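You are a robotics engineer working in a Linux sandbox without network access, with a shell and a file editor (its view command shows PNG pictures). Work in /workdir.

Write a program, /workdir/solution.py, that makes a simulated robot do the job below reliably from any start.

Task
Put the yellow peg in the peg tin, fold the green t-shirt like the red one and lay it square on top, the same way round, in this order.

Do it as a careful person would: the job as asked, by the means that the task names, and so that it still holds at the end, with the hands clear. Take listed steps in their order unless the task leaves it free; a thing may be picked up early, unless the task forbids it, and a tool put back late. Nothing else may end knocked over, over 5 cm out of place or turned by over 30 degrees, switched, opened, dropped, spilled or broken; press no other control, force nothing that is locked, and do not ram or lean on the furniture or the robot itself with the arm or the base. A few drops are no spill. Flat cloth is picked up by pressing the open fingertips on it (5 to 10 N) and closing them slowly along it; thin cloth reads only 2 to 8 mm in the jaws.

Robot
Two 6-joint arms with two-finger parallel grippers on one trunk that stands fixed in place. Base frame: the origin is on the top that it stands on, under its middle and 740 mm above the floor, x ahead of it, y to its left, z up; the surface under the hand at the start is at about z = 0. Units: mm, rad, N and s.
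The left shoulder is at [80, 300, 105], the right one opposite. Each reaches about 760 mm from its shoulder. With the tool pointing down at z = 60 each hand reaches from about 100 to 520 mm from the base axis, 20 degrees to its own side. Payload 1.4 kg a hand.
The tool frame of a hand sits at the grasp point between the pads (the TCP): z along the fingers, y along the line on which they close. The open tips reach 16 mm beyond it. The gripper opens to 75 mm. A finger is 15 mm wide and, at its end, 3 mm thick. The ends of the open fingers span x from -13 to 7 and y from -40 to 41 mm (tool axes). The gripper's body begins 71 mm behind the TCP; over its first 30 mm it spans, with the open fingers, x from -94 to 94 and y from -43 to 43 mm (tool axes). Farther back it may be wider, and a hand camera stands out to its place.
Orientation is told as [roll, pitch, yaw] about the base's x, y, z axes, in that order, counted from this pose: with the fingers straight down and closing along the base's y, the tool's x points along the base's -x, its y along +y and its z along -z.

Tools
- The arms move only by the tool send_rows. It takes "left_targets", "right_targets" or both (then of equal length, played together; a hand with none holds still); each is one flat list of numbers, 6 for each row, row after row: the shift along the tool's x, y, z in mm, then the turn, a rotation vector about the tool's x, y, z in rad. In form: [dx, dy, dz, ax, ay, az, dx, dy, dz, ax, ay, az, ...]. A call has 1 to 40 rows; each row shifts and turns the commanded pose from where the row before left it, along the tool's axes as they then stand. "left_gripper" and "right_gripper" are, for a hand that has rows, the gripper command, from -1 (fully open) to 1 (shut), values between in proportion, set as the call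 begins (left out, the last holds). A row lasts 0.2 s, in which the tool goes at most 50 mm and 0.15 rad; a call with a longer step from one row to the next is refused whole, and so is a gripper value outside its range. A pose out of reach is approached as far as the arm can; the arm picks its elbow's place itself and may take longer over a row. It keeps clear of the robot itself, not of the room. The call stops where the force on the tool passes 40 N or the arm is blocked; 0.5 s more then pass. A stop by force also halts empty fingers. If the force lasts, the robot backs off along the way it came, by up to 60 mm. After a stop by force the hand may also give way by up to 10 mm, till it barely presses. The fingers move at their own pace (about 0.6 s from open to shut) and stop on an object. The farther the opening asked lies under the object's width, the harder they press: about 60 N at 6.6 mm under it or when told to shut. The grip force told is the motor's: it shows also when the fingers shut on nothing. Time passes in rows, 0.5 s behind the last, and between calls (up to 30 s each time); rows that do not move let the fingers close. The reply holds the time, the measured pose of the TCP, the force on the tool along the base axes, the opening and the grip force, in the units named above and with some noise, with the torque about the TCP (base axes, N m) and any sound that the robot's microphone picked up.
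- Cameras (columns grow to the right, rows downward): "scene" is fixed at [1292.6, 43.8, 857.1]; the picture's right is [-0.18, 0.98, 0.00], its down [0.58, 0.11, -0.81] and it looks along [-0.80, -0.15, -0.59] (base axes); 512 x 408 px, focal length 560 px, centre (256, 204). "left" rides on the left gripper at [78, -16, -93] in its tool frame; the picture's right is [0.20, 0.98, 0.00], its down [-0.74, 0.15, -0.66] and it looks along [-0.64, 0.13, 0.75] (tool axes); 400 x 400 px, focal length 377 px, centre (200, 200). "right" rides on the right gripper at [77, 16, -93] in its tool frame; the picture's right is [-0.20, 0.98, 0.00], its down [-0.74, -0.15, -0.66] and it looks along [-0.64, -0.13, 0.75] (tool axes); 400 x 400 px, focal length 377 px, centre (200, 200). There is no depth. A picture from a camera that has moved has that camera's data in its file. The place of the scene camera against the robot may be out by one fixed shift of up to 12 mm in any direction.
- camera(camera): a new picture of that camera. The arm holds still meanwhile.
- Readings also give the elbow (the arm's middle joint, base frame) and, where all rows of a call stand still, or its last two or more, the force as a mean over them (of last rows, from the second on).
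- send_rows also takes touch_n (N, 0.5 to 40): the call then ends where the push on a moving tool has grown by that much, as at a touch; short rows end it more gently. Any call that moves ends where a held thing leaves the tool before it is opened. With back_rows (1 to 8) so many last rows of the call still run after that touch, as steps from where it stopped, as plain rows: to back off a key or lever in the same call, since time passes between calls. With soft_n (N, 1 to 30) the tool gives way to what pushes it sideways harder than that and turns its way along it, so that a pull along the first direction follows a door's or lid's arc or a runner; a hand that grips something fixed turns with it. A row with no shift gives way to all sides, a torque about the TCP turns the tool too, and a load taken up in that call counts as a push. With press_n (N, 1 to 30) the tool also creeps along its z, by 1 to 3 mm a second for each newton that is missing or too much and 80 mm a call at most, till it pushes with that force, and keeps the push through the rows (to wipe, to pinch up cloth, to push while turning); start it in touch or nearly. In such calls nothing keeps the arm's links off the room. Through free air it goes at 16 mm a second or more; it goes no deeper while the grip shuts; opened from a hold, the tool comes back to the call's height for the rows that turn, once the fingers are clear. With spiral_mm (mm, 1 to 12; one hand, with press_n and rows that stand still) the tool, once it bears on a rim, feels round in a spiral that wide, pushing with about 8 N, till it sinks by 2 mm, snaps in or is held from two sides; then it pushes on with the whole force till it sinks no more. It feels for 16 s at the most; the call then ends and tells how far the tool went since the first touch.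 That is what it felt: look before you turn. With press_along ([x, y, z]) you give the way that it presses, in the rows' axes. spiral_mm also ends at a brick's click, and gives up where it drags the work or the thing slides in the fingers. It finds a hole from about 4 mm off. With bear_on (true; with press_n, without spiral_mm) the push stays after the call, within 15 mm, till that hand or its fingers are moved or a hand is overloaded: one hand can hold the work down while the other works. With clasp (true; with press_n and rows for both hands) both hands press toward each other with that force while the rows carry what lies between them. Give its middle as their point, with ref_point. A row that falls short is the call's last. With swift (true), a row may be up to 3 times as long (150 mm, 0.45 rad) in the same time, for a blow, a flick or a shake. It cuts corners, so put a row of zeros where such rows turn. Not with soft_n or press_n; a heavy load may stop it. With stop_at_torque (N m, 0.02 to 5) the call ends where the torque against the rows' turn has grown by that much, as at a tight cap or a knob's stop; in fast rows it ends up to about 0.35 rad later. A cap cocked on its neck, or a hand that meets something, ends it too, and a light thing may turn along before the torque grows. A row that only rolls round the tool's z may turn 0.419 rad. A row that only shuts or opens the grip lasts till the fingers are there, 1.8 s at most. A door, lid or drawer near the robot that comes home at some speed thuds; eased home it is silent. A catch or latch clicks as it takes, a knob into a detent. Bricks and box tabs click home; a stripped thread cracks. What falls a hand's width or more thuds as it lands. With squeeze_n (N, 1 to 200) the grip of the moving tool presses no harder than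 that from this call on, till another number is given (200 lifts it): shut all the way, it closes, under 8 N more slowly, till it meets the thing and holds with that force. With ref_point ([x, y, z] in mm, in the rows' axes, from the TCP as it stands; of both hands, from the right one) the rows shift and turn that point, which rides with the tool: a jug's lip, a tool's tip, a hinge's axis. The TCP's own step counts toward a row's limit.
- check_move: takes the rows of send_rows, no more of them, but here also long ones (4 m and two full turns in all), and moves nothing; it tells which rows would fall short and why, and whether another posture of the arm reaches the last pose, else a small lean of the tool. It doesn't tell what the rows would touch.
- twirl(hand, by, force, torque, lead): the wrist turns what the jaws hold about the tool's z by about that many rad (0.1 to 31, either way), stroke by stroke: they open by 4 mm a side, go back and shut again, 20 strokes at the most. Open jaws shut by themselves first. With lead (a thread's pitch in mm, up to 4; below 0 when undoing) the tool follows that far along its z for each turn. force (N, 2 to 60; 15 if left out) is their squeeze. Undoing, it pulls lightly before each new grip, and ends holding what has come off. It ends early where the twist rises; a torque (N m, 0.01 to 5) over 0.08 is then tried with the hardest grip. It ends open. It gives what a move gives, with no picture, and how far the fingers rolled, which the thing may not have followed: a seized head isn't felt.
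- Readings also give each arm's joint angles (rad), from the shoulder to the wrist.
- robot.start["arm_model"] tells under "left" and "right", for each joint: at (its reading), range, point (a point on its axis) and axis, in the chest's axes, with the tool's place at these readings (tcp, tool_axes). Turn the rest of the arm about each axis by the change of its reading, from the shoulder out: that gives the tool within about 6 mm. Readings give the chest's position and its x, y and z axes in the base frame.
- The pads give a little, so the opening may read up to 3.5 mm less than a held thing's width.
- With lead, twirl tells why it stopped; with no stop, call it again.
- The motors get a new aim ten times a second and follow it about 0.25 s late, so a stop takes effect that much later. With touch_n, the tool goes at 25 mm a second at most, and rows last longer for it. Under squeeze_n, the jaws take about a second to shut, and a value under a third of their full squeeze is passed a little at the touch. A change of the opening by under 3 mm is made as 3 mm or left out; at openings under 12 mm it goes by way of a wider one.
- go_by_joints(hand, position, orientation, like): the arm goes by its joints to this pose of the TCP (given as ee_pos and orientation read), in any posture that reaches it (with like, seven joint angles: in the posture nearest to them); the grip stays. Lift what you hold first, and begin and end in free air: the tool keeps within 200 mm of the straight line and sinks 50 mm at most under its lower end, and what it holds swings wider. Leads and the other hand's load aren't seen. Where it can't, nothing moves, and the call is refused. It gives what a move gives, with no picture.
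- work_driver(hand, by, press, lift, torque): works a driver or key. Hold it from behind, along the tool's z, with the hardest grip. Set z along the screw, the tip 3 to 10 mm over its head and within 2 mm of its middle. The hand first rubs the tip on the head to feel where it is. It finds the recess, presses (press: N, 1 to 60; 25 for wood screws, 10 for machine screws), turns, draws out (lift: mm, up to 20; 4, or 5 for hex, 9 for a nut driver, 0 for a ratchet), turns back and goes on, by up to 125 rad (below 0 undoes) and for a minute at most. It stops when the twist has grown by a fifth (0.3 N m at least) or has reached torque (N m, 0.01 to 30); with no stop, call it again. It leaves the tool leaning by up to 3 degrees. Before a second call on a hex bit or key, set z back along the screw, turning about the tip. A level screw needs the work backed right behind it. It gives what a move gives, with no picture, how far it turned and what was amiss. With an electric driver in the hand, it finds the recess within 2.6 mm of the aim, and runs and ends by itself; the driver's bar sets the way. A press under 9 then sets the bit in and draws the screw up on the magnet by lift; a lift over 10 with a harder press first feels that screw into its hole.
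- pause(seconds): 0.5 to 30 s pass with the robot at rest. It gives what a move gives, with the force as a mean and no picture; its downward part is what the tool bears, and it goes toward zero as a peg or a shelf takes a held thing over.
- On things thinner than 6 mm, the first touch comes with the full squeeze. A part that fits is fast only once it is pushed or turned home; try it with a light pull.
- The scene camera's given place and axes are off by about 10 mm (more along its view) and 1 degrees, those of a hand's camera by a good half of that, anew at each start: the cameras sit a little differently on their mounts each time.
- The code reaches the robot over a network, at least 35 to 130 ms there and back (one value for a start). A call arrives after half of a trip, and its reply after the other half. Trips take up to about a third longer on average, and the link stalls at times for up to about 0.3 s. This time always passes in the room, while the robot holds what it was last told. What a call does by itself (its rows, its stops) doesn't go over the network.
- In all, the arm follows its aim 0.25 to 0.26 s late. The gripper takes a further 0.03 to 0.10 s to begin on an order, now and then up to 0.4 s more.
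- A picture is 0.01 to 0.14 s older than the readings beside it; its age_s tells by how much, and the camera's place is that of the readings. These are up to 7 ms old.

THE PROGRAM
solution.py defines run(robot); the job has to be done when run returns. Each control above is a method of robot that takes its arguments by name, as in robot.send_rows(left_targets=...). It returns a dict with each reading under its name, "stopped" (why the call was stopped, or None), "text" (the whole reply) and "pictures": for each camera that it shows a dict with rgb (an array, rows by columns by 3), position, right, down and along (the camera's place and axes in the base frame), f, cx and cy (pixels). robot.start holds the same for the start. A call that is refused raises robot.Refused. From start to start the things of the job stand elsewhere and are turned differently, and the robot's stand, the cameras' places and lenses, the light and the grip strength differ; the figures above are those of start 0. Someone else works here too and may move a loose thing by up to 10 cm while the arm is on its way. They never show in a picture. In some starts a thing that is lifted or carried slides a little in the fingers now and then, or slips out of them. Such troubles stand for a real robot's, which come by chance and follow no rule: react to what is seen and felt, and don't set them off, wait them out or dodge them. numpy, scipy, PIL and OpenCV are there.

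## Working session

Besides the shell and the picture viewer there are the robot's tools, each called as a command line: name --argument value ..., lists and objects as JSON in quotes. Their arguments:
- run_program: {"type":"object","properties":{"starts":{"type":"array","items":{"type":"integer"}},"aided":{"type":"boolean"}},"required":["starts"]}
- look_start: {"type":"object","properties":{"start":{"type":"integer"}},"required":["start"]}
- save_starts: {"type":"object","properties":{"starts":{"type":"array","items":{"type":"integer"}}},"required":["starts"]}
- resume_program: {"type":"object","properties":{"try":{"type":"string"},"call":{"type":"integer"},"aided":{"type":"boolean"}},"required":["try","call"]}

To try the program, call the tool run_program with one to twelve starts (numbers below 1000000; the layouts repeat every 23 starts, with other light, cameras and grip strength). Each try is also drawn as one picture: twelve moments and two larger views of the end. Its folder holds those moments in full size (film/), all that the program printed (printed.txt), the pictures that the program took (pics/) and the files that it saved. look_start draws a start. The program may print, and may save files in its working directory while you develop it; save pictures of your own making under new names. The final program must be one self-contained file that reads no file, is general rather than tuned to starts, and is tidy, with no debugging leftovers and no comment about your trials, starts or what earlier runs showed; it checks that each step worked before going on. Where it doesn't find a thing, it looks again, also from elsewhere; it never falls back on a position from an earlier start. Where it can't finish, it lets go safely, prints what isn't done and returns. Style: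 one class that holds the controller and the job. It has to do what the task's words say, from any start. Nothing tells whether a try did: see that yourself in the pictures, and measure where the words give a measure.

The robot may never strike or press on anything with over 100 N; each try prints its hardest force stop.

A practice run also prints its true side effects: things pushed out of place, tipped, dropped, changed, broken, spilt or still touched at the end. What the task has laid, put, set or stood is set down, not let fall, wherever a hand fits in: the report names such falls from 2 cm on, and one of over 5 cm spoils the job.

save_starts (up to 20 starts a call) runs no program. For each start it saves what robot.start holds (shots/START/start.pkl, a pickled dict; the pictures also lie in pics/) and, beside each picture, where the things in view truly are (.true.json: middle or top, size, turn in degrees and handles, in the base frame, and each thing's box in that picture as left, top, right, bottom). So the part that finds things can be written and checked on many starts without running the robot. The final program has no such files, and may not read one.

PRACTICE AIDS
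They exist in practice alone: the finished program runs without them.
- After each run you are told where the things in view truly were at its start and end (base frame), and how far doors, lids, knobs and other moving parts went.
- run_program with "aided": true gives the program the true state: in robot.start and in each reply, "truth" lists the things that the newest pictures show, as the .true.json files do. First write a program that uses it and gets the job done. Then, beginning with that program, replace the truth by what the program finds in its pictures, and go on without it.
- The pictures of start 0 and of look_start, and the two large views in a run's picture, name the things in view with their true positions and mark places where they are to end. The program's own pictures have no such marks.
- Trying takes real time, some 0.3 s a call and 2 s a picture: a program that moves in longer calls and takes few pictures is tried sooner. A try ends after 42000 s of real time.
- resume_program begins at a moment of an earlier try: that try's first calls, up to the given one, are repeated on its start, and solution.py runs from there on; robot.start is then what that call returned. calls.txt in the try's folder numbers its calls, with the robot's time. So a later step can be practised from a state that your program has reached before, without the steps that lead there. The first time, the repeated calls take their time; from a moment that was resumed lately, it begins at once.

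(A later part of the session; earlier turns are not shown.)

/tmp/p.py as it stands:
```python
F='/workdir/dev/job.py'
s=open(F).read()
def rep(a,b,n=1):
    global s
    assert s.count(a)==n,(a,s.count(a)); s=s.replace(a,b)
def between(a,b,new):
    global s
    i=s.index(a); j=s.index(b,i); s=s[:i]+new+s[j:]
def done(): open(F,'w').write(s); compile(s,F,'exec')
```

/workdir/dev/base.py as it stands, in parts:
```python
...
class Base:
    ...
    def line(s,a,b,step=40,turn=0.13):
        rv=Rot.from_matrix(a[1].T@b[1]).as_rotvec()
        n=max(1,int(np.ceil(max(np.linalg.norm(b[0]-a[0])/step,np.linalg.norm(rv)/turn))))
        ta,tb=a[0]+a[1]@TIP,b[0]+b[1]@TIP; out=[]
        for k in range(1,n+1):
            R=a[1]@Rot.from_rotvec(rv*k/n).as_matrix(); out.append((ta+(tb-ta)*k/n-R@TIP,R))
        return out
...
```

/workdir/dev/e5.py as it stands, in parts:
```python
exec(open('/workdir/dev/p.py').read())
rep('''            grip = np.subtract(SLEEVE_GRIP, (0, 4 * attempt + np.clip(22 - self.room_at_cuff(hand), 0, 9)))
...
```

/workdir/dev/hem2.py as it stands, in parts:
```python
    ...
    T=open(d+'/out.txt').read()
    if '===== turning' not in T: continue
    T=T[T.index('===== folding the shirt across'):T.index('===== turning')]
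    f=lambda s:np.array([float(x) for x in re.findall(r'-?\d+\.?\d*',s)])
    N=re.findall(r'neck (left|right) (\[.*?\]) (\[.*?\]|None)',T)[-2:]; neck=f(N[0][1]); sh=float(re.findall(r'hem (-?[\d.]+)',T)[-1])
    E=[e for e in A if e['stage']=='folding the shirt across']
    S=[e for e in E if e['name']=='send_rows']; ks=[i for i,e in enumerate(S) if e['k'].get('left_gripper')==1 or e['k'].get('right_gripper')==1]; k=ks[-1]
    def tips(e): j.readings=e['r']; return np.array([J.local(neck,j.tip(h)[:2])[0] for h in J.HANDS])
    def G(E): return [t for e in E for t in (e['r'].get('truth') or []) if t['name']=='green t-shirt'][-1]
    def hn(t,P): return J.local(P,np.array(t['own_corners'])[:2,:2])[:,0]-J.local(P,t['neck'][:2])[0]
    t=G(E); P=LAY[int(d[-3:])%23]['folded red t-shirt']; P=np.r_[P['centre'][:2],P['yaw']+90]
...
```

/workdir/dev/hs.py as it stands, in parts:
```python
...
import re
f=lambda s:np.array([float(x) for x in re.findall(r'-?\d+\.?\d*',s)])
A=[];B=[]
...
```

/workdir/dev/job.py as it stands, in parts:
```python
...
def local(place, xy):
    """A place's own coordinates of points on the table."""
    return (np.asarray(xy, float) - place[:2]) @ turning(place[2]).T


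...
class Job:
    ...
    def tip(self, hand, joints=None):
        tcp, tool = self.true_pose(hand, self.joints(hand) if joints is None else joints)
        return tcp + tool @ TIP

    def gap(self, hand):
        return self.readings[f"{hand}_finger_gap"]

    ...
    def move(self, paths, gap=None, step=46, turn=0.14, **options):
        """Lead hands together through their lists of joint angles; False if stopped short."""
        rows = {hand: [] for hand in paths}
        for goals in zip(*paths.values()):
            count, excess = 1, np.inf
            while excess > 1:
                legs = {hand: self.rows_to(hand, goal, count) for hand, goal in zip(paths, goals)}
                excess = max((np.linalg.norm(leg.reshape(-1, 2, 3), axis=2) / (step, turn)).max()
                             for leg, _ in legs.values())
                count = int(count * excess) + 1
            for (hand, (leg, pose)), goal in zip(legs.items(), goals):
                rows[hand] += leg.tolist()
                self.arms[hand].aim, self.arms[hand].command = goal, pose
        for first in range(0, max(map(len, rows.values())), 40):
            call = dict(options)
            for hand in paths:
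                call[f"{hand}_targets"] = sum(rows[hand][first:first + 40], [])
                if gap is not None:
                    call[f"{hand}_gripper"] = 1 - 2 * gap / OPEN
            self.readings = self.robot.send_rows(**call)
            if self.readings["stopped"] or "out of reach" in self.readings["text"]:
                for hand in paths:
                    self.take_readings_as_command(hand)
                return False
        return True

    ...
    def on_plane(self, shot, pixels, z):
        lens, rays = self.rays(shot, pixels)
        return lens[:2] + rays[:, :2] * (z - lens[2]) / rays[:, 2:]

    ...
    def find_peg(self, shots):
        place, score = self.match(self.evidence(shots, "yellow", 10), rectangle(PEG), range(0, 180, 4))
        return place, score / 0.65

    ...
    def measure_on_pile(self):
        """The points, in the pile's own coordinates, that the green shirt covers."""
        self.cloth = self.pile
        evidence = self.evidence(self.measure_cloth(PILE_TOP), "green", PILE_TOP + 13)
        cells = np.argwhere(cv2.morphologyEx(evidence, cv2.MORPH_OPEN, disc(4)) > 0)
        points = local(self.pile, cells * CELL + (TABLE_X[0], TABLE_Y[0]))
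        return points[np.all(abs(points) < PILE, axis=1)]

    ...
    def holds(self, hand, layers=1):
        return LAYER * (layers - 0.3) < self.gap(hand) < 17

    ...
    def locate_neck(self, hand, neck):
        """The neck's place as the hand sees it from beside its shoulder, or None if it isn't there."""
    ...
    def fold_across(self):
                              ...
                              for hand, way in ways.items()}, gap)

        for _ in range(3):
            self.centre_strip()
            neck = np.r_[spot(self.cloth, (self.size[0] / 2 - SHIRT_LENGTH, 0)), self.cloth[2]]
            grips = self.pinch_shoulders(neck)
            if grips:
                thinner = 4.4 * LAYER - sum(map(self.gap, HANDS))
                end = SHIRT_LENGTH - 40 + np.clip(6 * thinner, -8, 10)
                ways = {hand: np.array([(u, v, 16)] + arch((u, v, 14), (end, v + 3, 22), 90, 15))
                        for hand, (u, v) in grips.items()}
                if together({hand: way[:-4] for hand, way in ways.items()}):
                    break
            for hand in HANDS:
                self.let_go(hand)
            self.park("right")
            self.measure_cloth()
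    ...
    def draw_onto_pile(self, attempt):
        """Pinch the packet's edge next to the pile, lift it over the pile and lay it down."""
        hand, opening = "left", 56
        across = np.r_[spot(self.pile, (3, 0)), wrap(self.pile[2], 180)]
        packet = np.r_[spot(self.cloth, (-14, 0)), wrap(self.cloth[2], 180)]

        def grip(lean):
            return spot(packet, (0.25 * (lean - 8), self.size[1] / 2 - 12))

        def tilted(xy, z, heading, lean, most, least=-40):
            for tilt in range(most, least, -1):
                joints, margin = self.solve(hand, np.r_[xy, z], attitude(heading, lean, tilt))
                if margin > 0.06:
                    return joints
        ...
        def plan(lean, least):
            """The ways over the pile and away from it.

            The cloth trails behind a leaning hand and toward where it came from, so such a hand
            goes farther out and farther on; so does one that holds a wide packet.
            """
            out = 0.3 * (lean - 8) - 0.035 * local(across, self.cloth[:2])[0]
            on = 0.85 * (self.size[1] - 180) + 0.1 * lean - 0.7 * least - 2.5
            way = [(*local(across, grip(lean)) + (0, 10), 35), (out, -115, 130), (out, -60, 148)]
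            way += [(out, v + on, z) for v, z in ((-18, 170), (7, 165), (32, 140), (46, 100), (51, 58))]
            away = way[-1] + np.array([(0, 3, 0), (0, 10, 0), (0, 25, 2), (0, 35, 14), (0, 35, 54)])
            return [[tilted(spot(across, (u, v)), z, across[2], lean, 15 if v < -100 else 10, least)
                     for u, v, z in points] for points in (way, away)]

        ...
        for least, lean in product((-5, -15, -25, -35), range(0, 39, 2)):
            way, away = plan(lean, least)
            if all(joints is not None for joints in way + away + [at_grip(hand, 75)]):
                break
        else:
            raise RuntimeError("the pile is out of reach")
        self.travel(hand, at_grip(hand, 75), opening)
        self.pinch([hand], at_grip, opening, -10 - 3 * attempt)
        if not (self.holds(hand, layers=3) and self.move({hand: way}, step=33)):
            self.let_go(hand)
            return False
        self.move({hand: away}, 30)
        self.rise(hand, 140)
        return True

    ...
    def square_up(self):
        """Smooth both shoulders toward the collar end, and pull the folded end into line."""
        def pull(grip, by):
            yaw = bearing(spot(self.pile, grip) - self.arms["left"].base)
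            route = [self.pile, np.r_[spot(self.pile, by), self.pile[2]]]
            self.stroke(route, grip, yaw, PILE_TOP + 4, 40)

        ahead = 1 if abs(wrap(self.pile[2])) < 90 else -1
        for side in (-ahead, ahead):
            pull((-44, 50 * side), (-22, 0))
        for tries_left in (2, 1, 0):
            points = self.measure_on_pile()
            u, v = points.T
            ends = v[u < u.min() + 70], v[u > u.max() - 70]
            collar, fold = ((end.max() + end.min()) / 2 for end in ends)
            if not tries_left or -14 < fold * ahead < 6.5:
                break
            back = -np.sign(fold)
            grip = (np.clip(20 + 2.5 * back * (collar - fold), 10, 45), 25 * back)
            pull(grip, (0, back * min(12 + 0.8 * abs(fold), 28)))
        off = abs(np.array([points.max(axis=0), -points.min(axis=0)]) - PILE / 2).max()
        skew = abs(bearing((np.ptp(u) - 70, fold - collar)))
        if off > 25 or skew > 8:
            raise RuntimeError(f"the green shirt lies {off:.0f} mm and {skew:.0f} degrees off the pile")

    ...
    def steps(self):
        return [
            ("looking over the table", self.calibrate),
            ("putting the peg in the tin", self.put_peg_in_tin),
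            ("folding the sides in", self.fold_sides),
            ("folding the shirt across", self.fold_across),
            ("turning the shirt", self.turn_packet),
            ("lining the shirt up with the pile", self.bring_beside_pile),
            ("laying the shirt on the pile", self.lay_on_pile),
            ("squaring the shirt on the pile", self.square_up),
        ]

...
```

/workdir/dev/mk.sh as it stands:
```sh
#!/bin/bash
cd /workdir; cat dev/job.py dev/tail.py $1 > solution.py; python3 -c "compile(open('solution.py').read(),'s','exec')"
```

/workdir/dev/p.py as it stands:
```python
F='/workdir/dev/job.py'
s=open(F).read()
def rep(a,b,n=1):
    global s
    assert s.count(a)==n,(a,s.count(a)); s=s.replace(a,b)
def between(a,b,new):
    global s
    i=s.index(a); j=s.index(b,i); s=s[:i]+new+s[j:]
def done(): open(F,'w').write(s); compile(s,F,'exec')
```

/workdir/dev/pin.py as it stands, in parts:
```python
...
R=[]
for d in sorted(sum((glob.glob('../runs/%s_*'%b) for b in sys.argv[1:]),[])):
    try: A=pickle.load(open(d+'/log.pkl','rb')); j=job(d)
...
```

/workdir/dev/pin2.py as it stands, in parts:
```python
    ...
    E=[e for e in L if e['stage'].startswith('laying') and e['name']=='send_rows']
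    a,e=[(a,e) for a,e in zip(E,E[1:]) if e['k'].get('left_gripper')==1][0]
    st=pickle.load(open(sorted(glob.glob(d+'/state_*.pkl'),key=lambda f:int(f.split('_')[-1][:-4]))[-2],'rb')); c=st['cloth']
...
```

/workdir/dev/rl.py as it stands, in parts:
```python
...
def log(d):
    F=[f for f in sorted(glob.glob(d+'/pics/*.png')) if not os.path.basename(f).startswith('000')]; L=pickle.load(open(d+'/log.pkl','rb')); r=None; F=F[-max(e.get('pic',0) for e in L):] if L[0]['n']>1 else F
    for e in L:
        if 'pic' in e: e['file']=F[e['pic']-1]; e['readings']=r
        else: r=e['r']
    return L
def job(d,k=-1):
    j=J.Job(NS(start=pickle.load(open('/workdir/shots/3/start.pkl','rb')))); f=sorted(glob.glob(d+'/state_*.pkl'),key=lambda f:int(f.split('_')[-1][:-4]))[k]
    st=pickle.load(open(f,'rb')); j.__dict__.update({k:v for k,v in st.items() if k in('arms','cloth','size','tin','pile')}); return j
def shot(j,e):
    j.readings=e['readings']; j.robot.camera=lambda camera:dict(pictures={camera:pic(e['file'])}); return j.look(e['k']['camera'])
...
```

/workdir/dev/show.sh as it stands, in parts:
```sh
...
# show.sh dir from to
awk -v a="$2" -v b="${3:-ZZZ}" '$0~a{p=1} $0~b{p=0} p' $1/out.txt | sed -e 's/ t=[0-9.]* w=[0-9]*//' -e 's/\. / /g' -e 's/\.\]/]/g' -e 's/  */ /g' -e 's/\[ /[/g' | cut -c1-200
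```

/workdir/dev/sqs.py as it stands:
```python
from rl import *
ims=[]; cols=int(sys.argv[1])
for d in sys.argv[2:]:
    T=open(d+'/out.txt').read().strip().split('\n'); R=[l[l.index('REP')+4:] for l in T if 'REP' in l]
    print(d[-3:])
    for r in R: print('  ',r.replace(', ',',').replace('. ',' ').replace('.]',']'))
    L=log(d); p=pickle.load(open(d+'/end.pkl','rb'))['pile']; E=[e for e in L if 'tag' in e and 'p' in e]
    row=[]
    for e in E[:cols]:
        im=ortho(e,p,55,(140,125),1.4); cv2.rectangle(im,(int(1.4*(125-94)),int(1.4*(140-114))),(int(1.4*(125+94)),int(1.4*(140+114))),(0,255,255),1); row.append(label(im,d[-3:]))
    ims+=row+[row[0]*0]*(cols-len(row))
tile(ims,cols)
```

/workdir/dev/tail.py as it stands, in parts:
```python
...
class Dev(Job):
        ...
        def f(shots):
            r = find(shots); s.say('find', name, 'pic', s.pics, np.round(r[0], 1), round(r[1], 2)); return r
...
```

View /workdir/view/t.png

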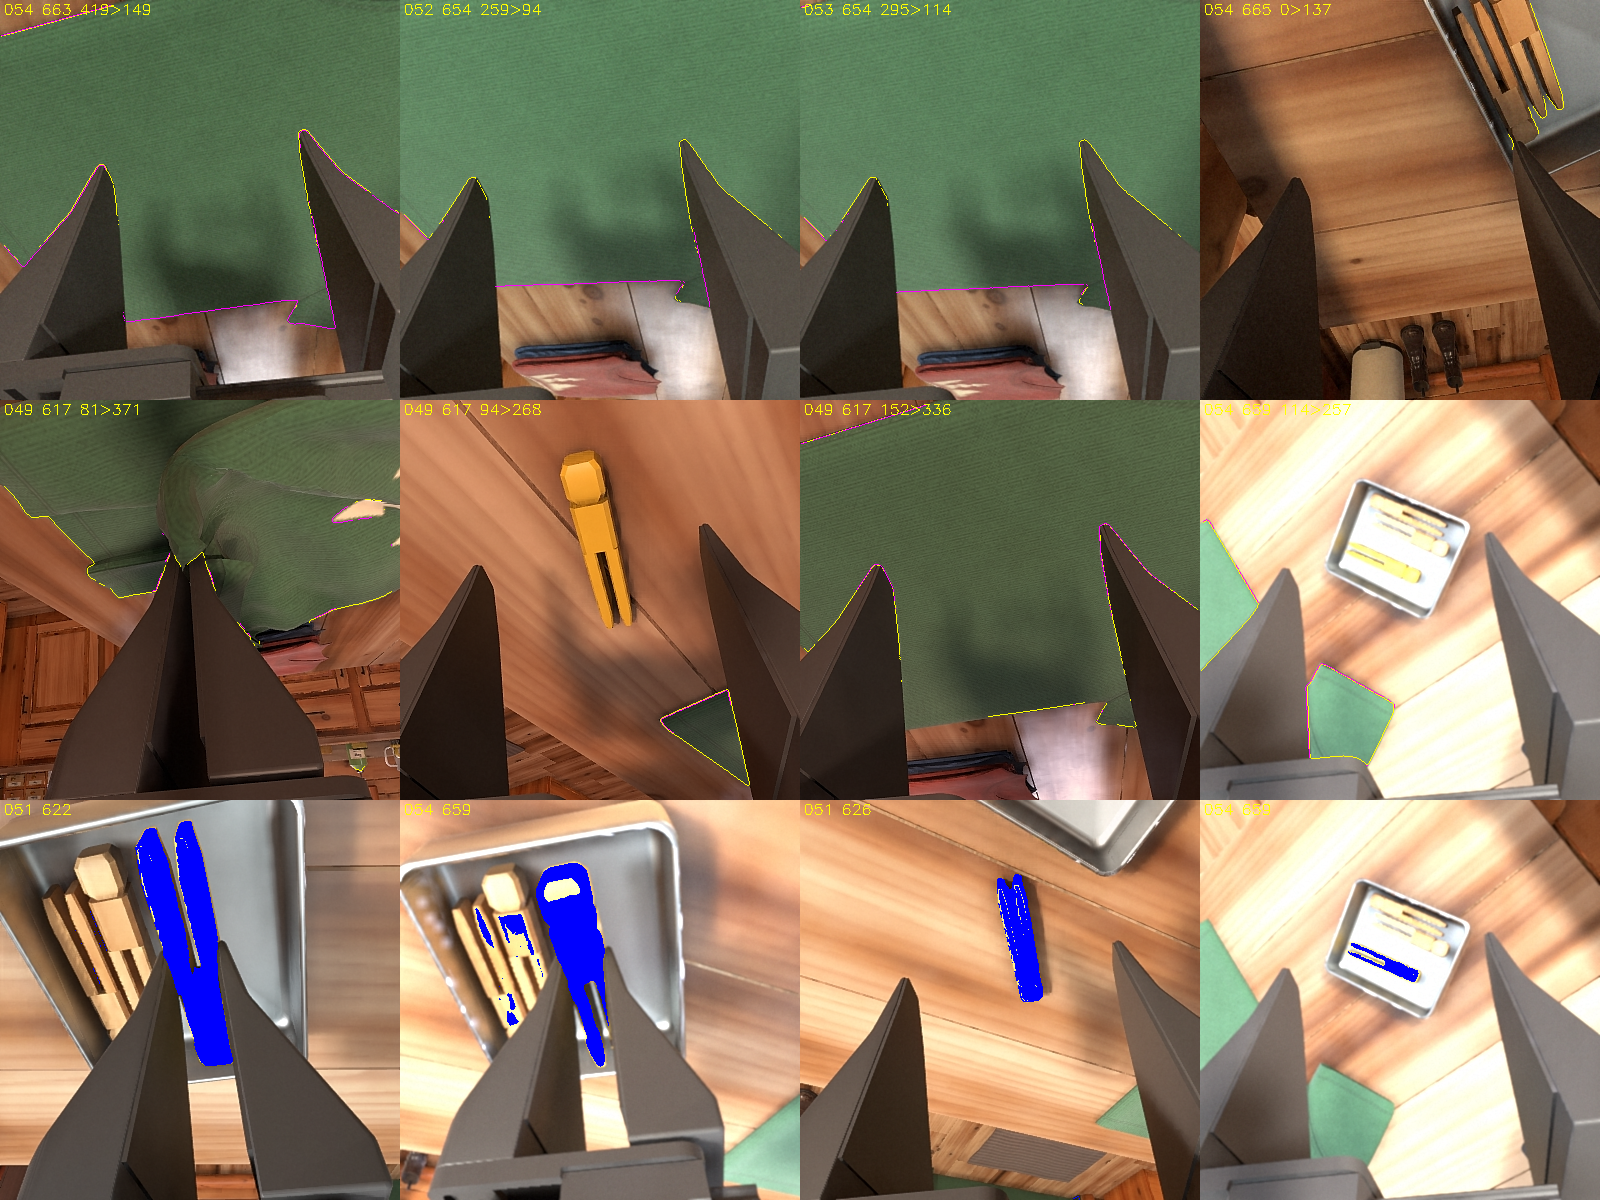

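```bash
cd /workdir/dev; python3 - <<'E'
from rl import *
d='../runs/054_start659'; L=log(d); j=job(d)
for e in L:
    if 'file' not in e: continue
    if e['n'] in(26,28,44,46,48,50,54): s=shot(j,e); print(e['n'],j.find_peg([s]))
    if e['n'] in(100,109,118):
        s=shot(j,e); j.look_from_near=lambda *a:s; print(e['n'],len(s.edges),j.locate_neck('left',np.array([161.4,64.8,-1.1])))
E
python3 - <<'E'
exec(open('/workdir/dev/p.py').read())
rep('hand, opening = "left", 56','hand, opening, bite = "left", 64, 17')
rep("self.size[1] / 2 - 12))","self.size[1] / 2 - bite))")
rep("+ 0.1 * lean - 0.7 * least - 2.5","+ 0.1 * lean - 0.7 * least - 6")
done()
E
cd ..; cat > dev/exp_r.py <<'E'
START = re.search(r'start(\d+)', os.getcwd()).group(1)
RESUME = sorted(__import__('glob').glob('/workdir/runs/054_start%s/state_*.pkl' % START), key=lambda f: int(f.split('_')[-1][:-4]))[-2]
E
dev/mk.sh dev/exp_r.py; ls runs/054_start670
```

```text
26 (array([ 486., -192.,   64.]), 1.0941314697265625)
28 (array([ 486., -190.,   68.]), 1.3925844889420729)
44 (array([ 350., -204.,   32.]), 1.1814159613389235)
46 (array([ 350., -204.,   32.]), 1.0889129455272968)
48 (array([ 348., -202.,   32.]), 0.7673851801798893)
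50 (array([ 466., -324.,   52.]), 0.3877034095617441)
54 (array([ 350., -206.,   32.]), 1.1401833020723782)
100 618 [158.01973901  68.71418971  -3.89036728]
109 621 [158.02139864  68.89887637  -3.88718557]
118 615 [158.41398005  69.28877509  -3.83448167]
calls.txt
end.pkl
film
film.png
log.pkl
out.txt
pics
printed.txt
solution.py
state_0.pkl
state_104.pkl
state_113.pkl
state_124.pkl
state_130.pkl
state_24.pkl
state_45.pkl
state_73.pkl
```

resume_program --try "054_start670" --call 124 --aided true

```text
start 670: the program ran to its end; ended at 356 s after 24 calls; force stops 0; side effects: none; picture: runs/055_start670/film.png
truly, at the start (base frame, mm): yellow peg middle [563.0, -205.0, 8.0], turned -58.0 degrees; camp tin top [492.0, -324.0, 4.0], turned 95.0 degrees; green t-shirt middle [296.0, 48.0, 2.0], its own corners (two of the hem, then the upper outer ends) [[532.0, 208.0, 2.0], [523.0, -125.0, 2.0], [174.0, -201.0, 3.0], [189.0, 303.0, 2.0]], the middle of its top edge [93.0, 54.0, 2.0], 100% lying open; dolly peg middle [487.0, -343.0, 12.0], turned 5.0 degrees; peg tin middle [492.0, -324.0, 18.0], turned 95.0 degrees; dolly peg middle [501.0, -361.0, 12.0], turned -175.0 degrees; folded red t-shirt middle [444.0, 461.0, 31.0], turned 104.0 degrees; folded blue t-shirt middle [442.0, 463.0, 10.0], turned 102.0 degrees
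truly, at the end (base frame, mm): yellow peg middle [487.0, -308.0, 12.0], turned 6.0 degrees; camp tin top [492.0, -324.0, 4.0], turned 95.0 degrees; green t-shirt middle [457.0, 477.0, 54.0], its own corners (two of the hem, then the upper outer ends) [[367.0, 396.0, 56.0], [359.0, 486.0, 47.0], [436.0, 463.0, 51.0], [425.0, 486.0, 46.0]], the middle of its top edge [355.0, 461.0, 53.0], 28% lying open; folded red t-shirt middle [444.0, 461.0, 31.0], turned 104.0 degrees; folded blue t-shirt middle [442.0, 463.0, 10.0], turned 102.0 degrees; dolly peg middle [487.0, -343.0, 12.0], turned 5.0 degrees; dolly peg middle [501.0, -361.0, 12.0], turned -175.0 degrees; peg tin middle [492.0, -324.0, 18.0], turned 95.0 degrees
```

```bash
cd /workdir && cp dev/job_052.py solution.py; grep -v -e TRUTH -e '  truth' -e rise runs/055_start670/out.txt | cut -c1-150 | sed 's/  */ /g; s/\. / /g; s/ w=[0-9]*//'; cd dev; python3 sqs.py 3 ../runs/055_start670 >/dev/null
```

```text
#124 t=302.9 ===== laying the shirt on the pile
#126 t=309.5 pinch left [435 301 9.] err [ 2 1 12.] F [1 2 7.] gap 63.5
#127 t=311.3 pinch left [435 296 6.] err [ 2 -4 10.] F [-2 0 4.] gap 5.7
#128 t=315.3 draw_onto_pile left [433 524 59.] err [-1 1 1.] F [6 5 3.] gap 5.3
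#129 t=316.9 draw_onto_pile left [424 556 115.] err [-1 -2 3.] F [-8 -8 -5.] gap 29.6
#130 t=318.3 ===== squaring the shirt on the pile
#132 t=322.6 find the folded shirt pic 1 [450.8 480.7 18.8 209 195.5] 1
#132 t=322.6 REP hull [-91 -92.] [121 110.] ang -2 fold 4 collar 9
#132 t=322.6 REP true [[-84, -91], [123, -62], [96, 114], [-74, 97]] ang 7 hem [-89 -72.] neck [-66 31.] top 90.0 red [0 0.]
#134 t=329.6 stroke left [413 409 54.] err [0 1 8.] F [0 1 2.] gap 39.9
#135 t=331.4 stroke left [398 405 47.] err [7 3 1.] F [6 3 3.] gap 39.9
#136 t=332.5 stroke left [390 403 47.] err [5 3 1.] F [8 3 2.] gap 39.9
#139 t=337.0 stroke left [385 506 54.] err [-1 1 8.] F [2 1 4.] gap 39.9
#140 t=338.7 stroke left [375 505 52.] err [10 6 6.] F [7 4 5.] gap 39.9
#141 t=339.7 stroke left [363 498 48.] err [7 5 2.] F [6 3 3.] gap 39.9
#144 t=345.2 find the folded shirt pic 2 [448.8 480.9 18.6 207.1 200.8] 1
#144 t=345.2 REP hull [-98 -97.] [116 110.] ang 7 fold 3 collar 5
#144 t=345.2 REP true [[-85, -92], [120, -62], [98, 114], [-85, 101]] ang 6 hem [-90 -76.] neck [-86 22.] top 81.0 red [0 0.]
The peg is in the tin and the green shirt lies folded on the red one.
```

View /workdir/view/t.png

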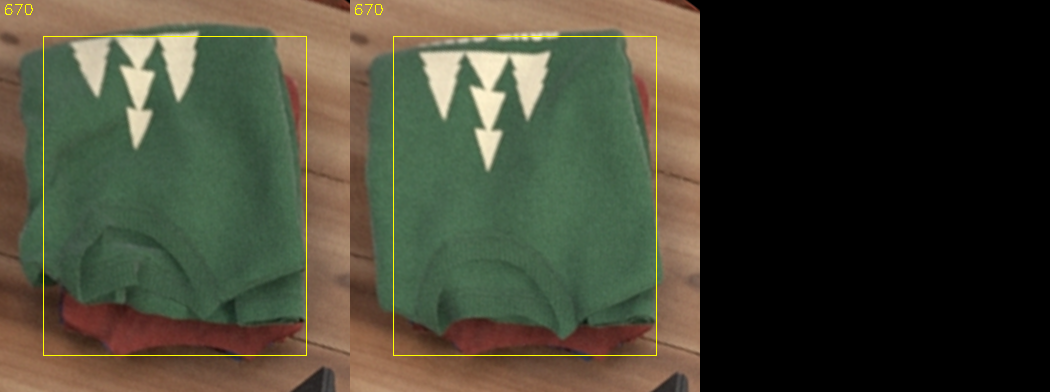

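```bash
cd /workdir/dev; python3 hem2.py 054 | sed 's/\. / /g; s/\.\]/]/g; s/  */ /g'; python3 - <<'E'
exec(open('/workdir/dev/p.py').read())
rep('hand, opening, bite = "left", 64, 17','hand, opening, bite = "left", 64, 17 + 2 * attempt')
rep("+ 0.1 * lean - 0.7 * least - 6","+ 0.1 * lean - 0.7 * least + 10 - bite")
rep("self.holds(hand, layers=3)","self.holds(hand, layers=3.5)")
rep('''        """Pinch the packet's edge next to the pile, lift it over the pile and lay it down."""
''','''        """Pinch the packet's edge next to the pile, lift it over the pile and lay it down.

        A thin pinch has missed the packet's lower half and is let go again.
        """
''')
between('''            if not tries_left or -14 < fold * ahead < 6.5:''','''        off = abs(''','''            aside, along = fold + 4 * ahead, (u.max() + u.min()) / 2
            if tries_left and (abs(aside) > 10 or aside * (fold - collar) > 50):
                back = -np.sign(aside)
                grip = (np.clip(20 + 2.5 * back * (collar - fold), 10, 45), 25 * back)
                pull(grip, (0, back * min(12 + 0.8 * abs(fold), 28)))
            elif tries_left and along > 6:
                pull((-30, 0), (-min(14 + along, 28), 0))
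            else:
                break
''')
rep("        for tries_left in (2, 1, 0):\n            points = self.measure_on_pile()","        for tries_left in (3, 2, 1, 0):\n            points = self.measure_on_pile()")
rep('''"""Smooth both shoulders toward the collar end, and pull the folded end into line."""''','''"""Smooth both shoulders toward the collar end, and pull the shirt into line with the pile."""''')
done()
E
awk 'length>104' job.py; sed -n '/def square_up/,/the job$/p' job.py
```

```text
054 656 1 gap [3.8, 3.1] shut-n0 [22 12] hemerr -1 end-hem [-48 -49] H-N fold [14 2] lined 9 landed [17 3] end [12 -0]
054 657 2 gap [2.4, 3.1] shut-n0 [11 10] hemerr 12 end-hem [-29 -29] H-N fold [-2 -2] lined -6 landed [-0 -9] end [ -8 -19]
054 658 1 gap [2.6, 3.3] shut-n0 [18 18] hemerr 13 end-hem [-27 -27] H-N fold [ -5 -11] lined -5 landed [ 2 -19] end [ -3 -29]
054 660 1 gap [3.6, 2.7] shut-n0 [27 8] hemerr 4 end-hem [-41 -40] H-N fold [13 11] lined 13 landed [20 7] end [12 5]
054 661 1 gap [3.1, 2.8] shut-n0 [25 14] hemerr 10 end-hem [-34 -31] H-N fold [-2 -6] lined -0 landed [ 2 -6] end [ -5 -12]
054 662 1 gap [3.1, 3.1] shut-n0 [21 13] hemerr 1 end-hem [-43 -42] H-N fold [-1 7] lined 8 landed [11 -0] end [ 3 -10]
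054 663 1 gap [4.0, 4.3] shut-n0 [25 12] hemerr -6 end-hem [-57 -56] H-N fold [34 15] lined 32 landed [40 15] end [34 12]
054 664 1 gap [2.8, 3.4] shut-n0 [24 10] hemerr 4 end-hem [-39 -39] H-N fold [1 3] lined 4 landed [5 5] end [-2 3]
054 665 1 gap [5.9, 3.3] shut-n0 [33 8] hemerr 2 end-hem [-50 -49] H-N fold [17 11] lined 14 landed [25 7] end [15 -2]
054 666 1 gap [3.0, 3.3] shut-n0 [22 11] hemerr 3 end-hem [-38 -41] H-N fold [1 4] lined 3 landed [ 8 -1] end [ 3 -4]
054 670 1 gap [1.9, 2.7] shut-n0 [16 9] hemerr -3 end-hem [-38 -37] H-N fold [12 6] lined 12 landed [-37 26] end [-50 14]
[ 5.6 7.5 5.4 -1.5 3.2 16.7 3.5 -40.2] [ 8.7 10.2 10.3 11.7 0.6 2.8 5.8 8.5]
[[ 1 0.97 0.88 0.8 0.62 0.19 -0.87 -0.9 ]
 [ 0.8 0.8 0.98 1 0.78 0.53 -0.61 -0.87]]
    def square_up(self):
        """Smooth both shoulders toward the collar end, and pull the shirt into line with the pile."""
        def pull(grip, by):
            yaw = bearing(spot(self.pile, grip) - self.arms["left"].base)
            route = [self.pile, np.r_[spot(self.pile, by), self.pile[2]]]
            self.stroke(route, grip, yaw, PILE_TOP + 4, 40)

        ahead = 1 if abs(wrap(self.pile[2])) < 90 else -1
        for side in (-ahead, ahead):
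            pull((-44, 50 * side), (-22, 0))
        for tries_left in (3, 2, 1, 0):
            points = self.measure_on_pile()
            u, v = points.T
            ends = v[u < u.min() + 70], v[u > u.max() - 70]
            collar, fold = ((end.max() + end.min()) / 2 for end in ends)
            aside, along = fold + 4 * ahead, (u.max() + u.min()) / 2
            if tries_left and (abs(aside) > 10 or aside * (fold - collar) > 50):
                back = -np.sign(aside)
                grip = (np.clip(20 + 2.5 * back * (collar - fold), 10, 45), 25 * back)
                pull(grip, (0, back * min(12 + 0.8 * abs(fold), 28)))
            elif tries_left and along > 6:
                pull((-30, 0), (-min(14 + along, 28), 0))
            else:
                break
        off = abs(np.array([points.max(axis=0), -points.min(axis=0)]) - PILE / 2).max()
        skew = abs(bearing((np.ptp(u) - 70, fold - collar)))
        if off > 25 or skew > 8:
            raise RuntimeError(f"the green shirt lies {off:.0f} mm and {skew:.0f} degrees off the pile")

    # ------------------------------------------------------------ the job
```

```bash
cd /workdir/dev; cat > hem3.py <<'E'
from rl import *
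import re
R=[]
for d in sorted(sum((glob.glob('../runs/%s_*'%b) for b in sys.argv[1:]),[])):
    try: L=log(d); j=job(d)
    except: continue
    T=open(d+'/out.txt').read()
    if '===== turning' not in T: continue
    T=T[T.index('===== folding the shirt across'):T.index('===== turning')]
    f=lambda s:np.array([float(x) for x in re.findall(r'-?\d+\.?\d*',s)])
    N=re.findall(r'neck (left|right) (\[.*?\]) (\[.*?\]|None)',T)[-2:]; neck=f(N[0][1]); n=int(re.findall(r'#(\d+) \S+ \S+ hem',T)[-1])
    E=[e for e in L if e['stage']=='folding the shirt across']; S=[e for e in E if e['name']=='send_rows']
    k=[i for i,e in enumerate(S) if e['k'].get('left_gripper')==1 or e['k'].get('right_gripper')==1][-1]
    G=[t for e in E if e['n']>n+2 for t in (e['r'].get('truth') or []) if t['name']=='green t-shirt']
    if not G: continue
    t=G[-1]; hem=J.local(neck,np.array(t['own_corners'])[:2,:2])[:,0]; nk=J.local(neck,t['neck'][:2])[0]
    m=[]
    for e in E:
        if e['n'] in(n-1,n):
            s=shot(j,e); u,v=(J.local(neck,j.on_plane(s,s.edges,5))-(434.5,0)).T; fd=u[(abs(u)<40)&(abs(v)<76)]; m.append(np.median(fd) if len(fd)>20 else np.nan)
    j.readings=S[k+2]['r']; end=np.mean([J.local(neck,j.tip(h)[:2])[0] for h in J.HANDS])
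    seen=np.mean([J.local(neck,neck[:2]+f(x[2])[:2])[0] for x in N])
    R.append([int(d[-3:]),*m,hem.mean()-434.5,nk-end,*[S[k]['r'][h+'_finger_gap'] for h in J.HANDS],seen,hem.mean()-nk+end-434.5])
R=np.array(R); R=R[np.isfinite(R).all(1)]; np.set_printoptions(suppress=True,precision=2,linewidth=150)
print(len(R),'st mL mR true neck-end gL gR seen need'); print(R.mean(0)); print(R.std(0))
y=R[:,-1]
for cols in([1,2],[1,2,7],[1,2,7,'t']):
    X=np.c_[np.ones(len(R)),np.array([R[:,c] if c!='t' else np.maximum(6.2-R[:,5]-R[:,6],0) for c in cols]).T]; c=np.linalg.lstsq(X,y,rcond=None)[0]; print(cols,c,np.std(y-X@c).round(1))
print('plain',np.mean(y-R[:,1:3].mean(1)),np.std(y-R[:,1:3].mean(1)))
E
python3 hem3.py 048 049 051 053 054
```

```text
46 st mL mR true neck-end gL gR seen need
[625.13 -15.95 -19.78 -19.74  36.74   3.08   3.24   0.91 -56.48]
[28.47  3.83  6.15  5.79  4.74  0.77  0.32  4.    7.51]
[1, 2] [-39.12   0.18   0.73] 5.8
[1, 2, 7] [-30.06   0.54   0.88  -0.6 ] 5.6
[1, 2, 7, 't'] [-40.31   0.31   0.65  -0.21   7.4 ] 5.0
plain -38.61618926379395 5.985127480298389
```

```bash
cd /workdir/dev; python3 - <<'E'
exec(open('/workdir/dev/p.py').read())
rep("np.clip(6 * thinner, -8, 10)","np.clip(7 * thinner, 0, 10)")
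done()
E
timeout 560 python3 dry.py $(seq 0 22) 2>&1 | grep -c "peg is in the tin and"; cd ..; dev/mk.sh
```

```text
0
```

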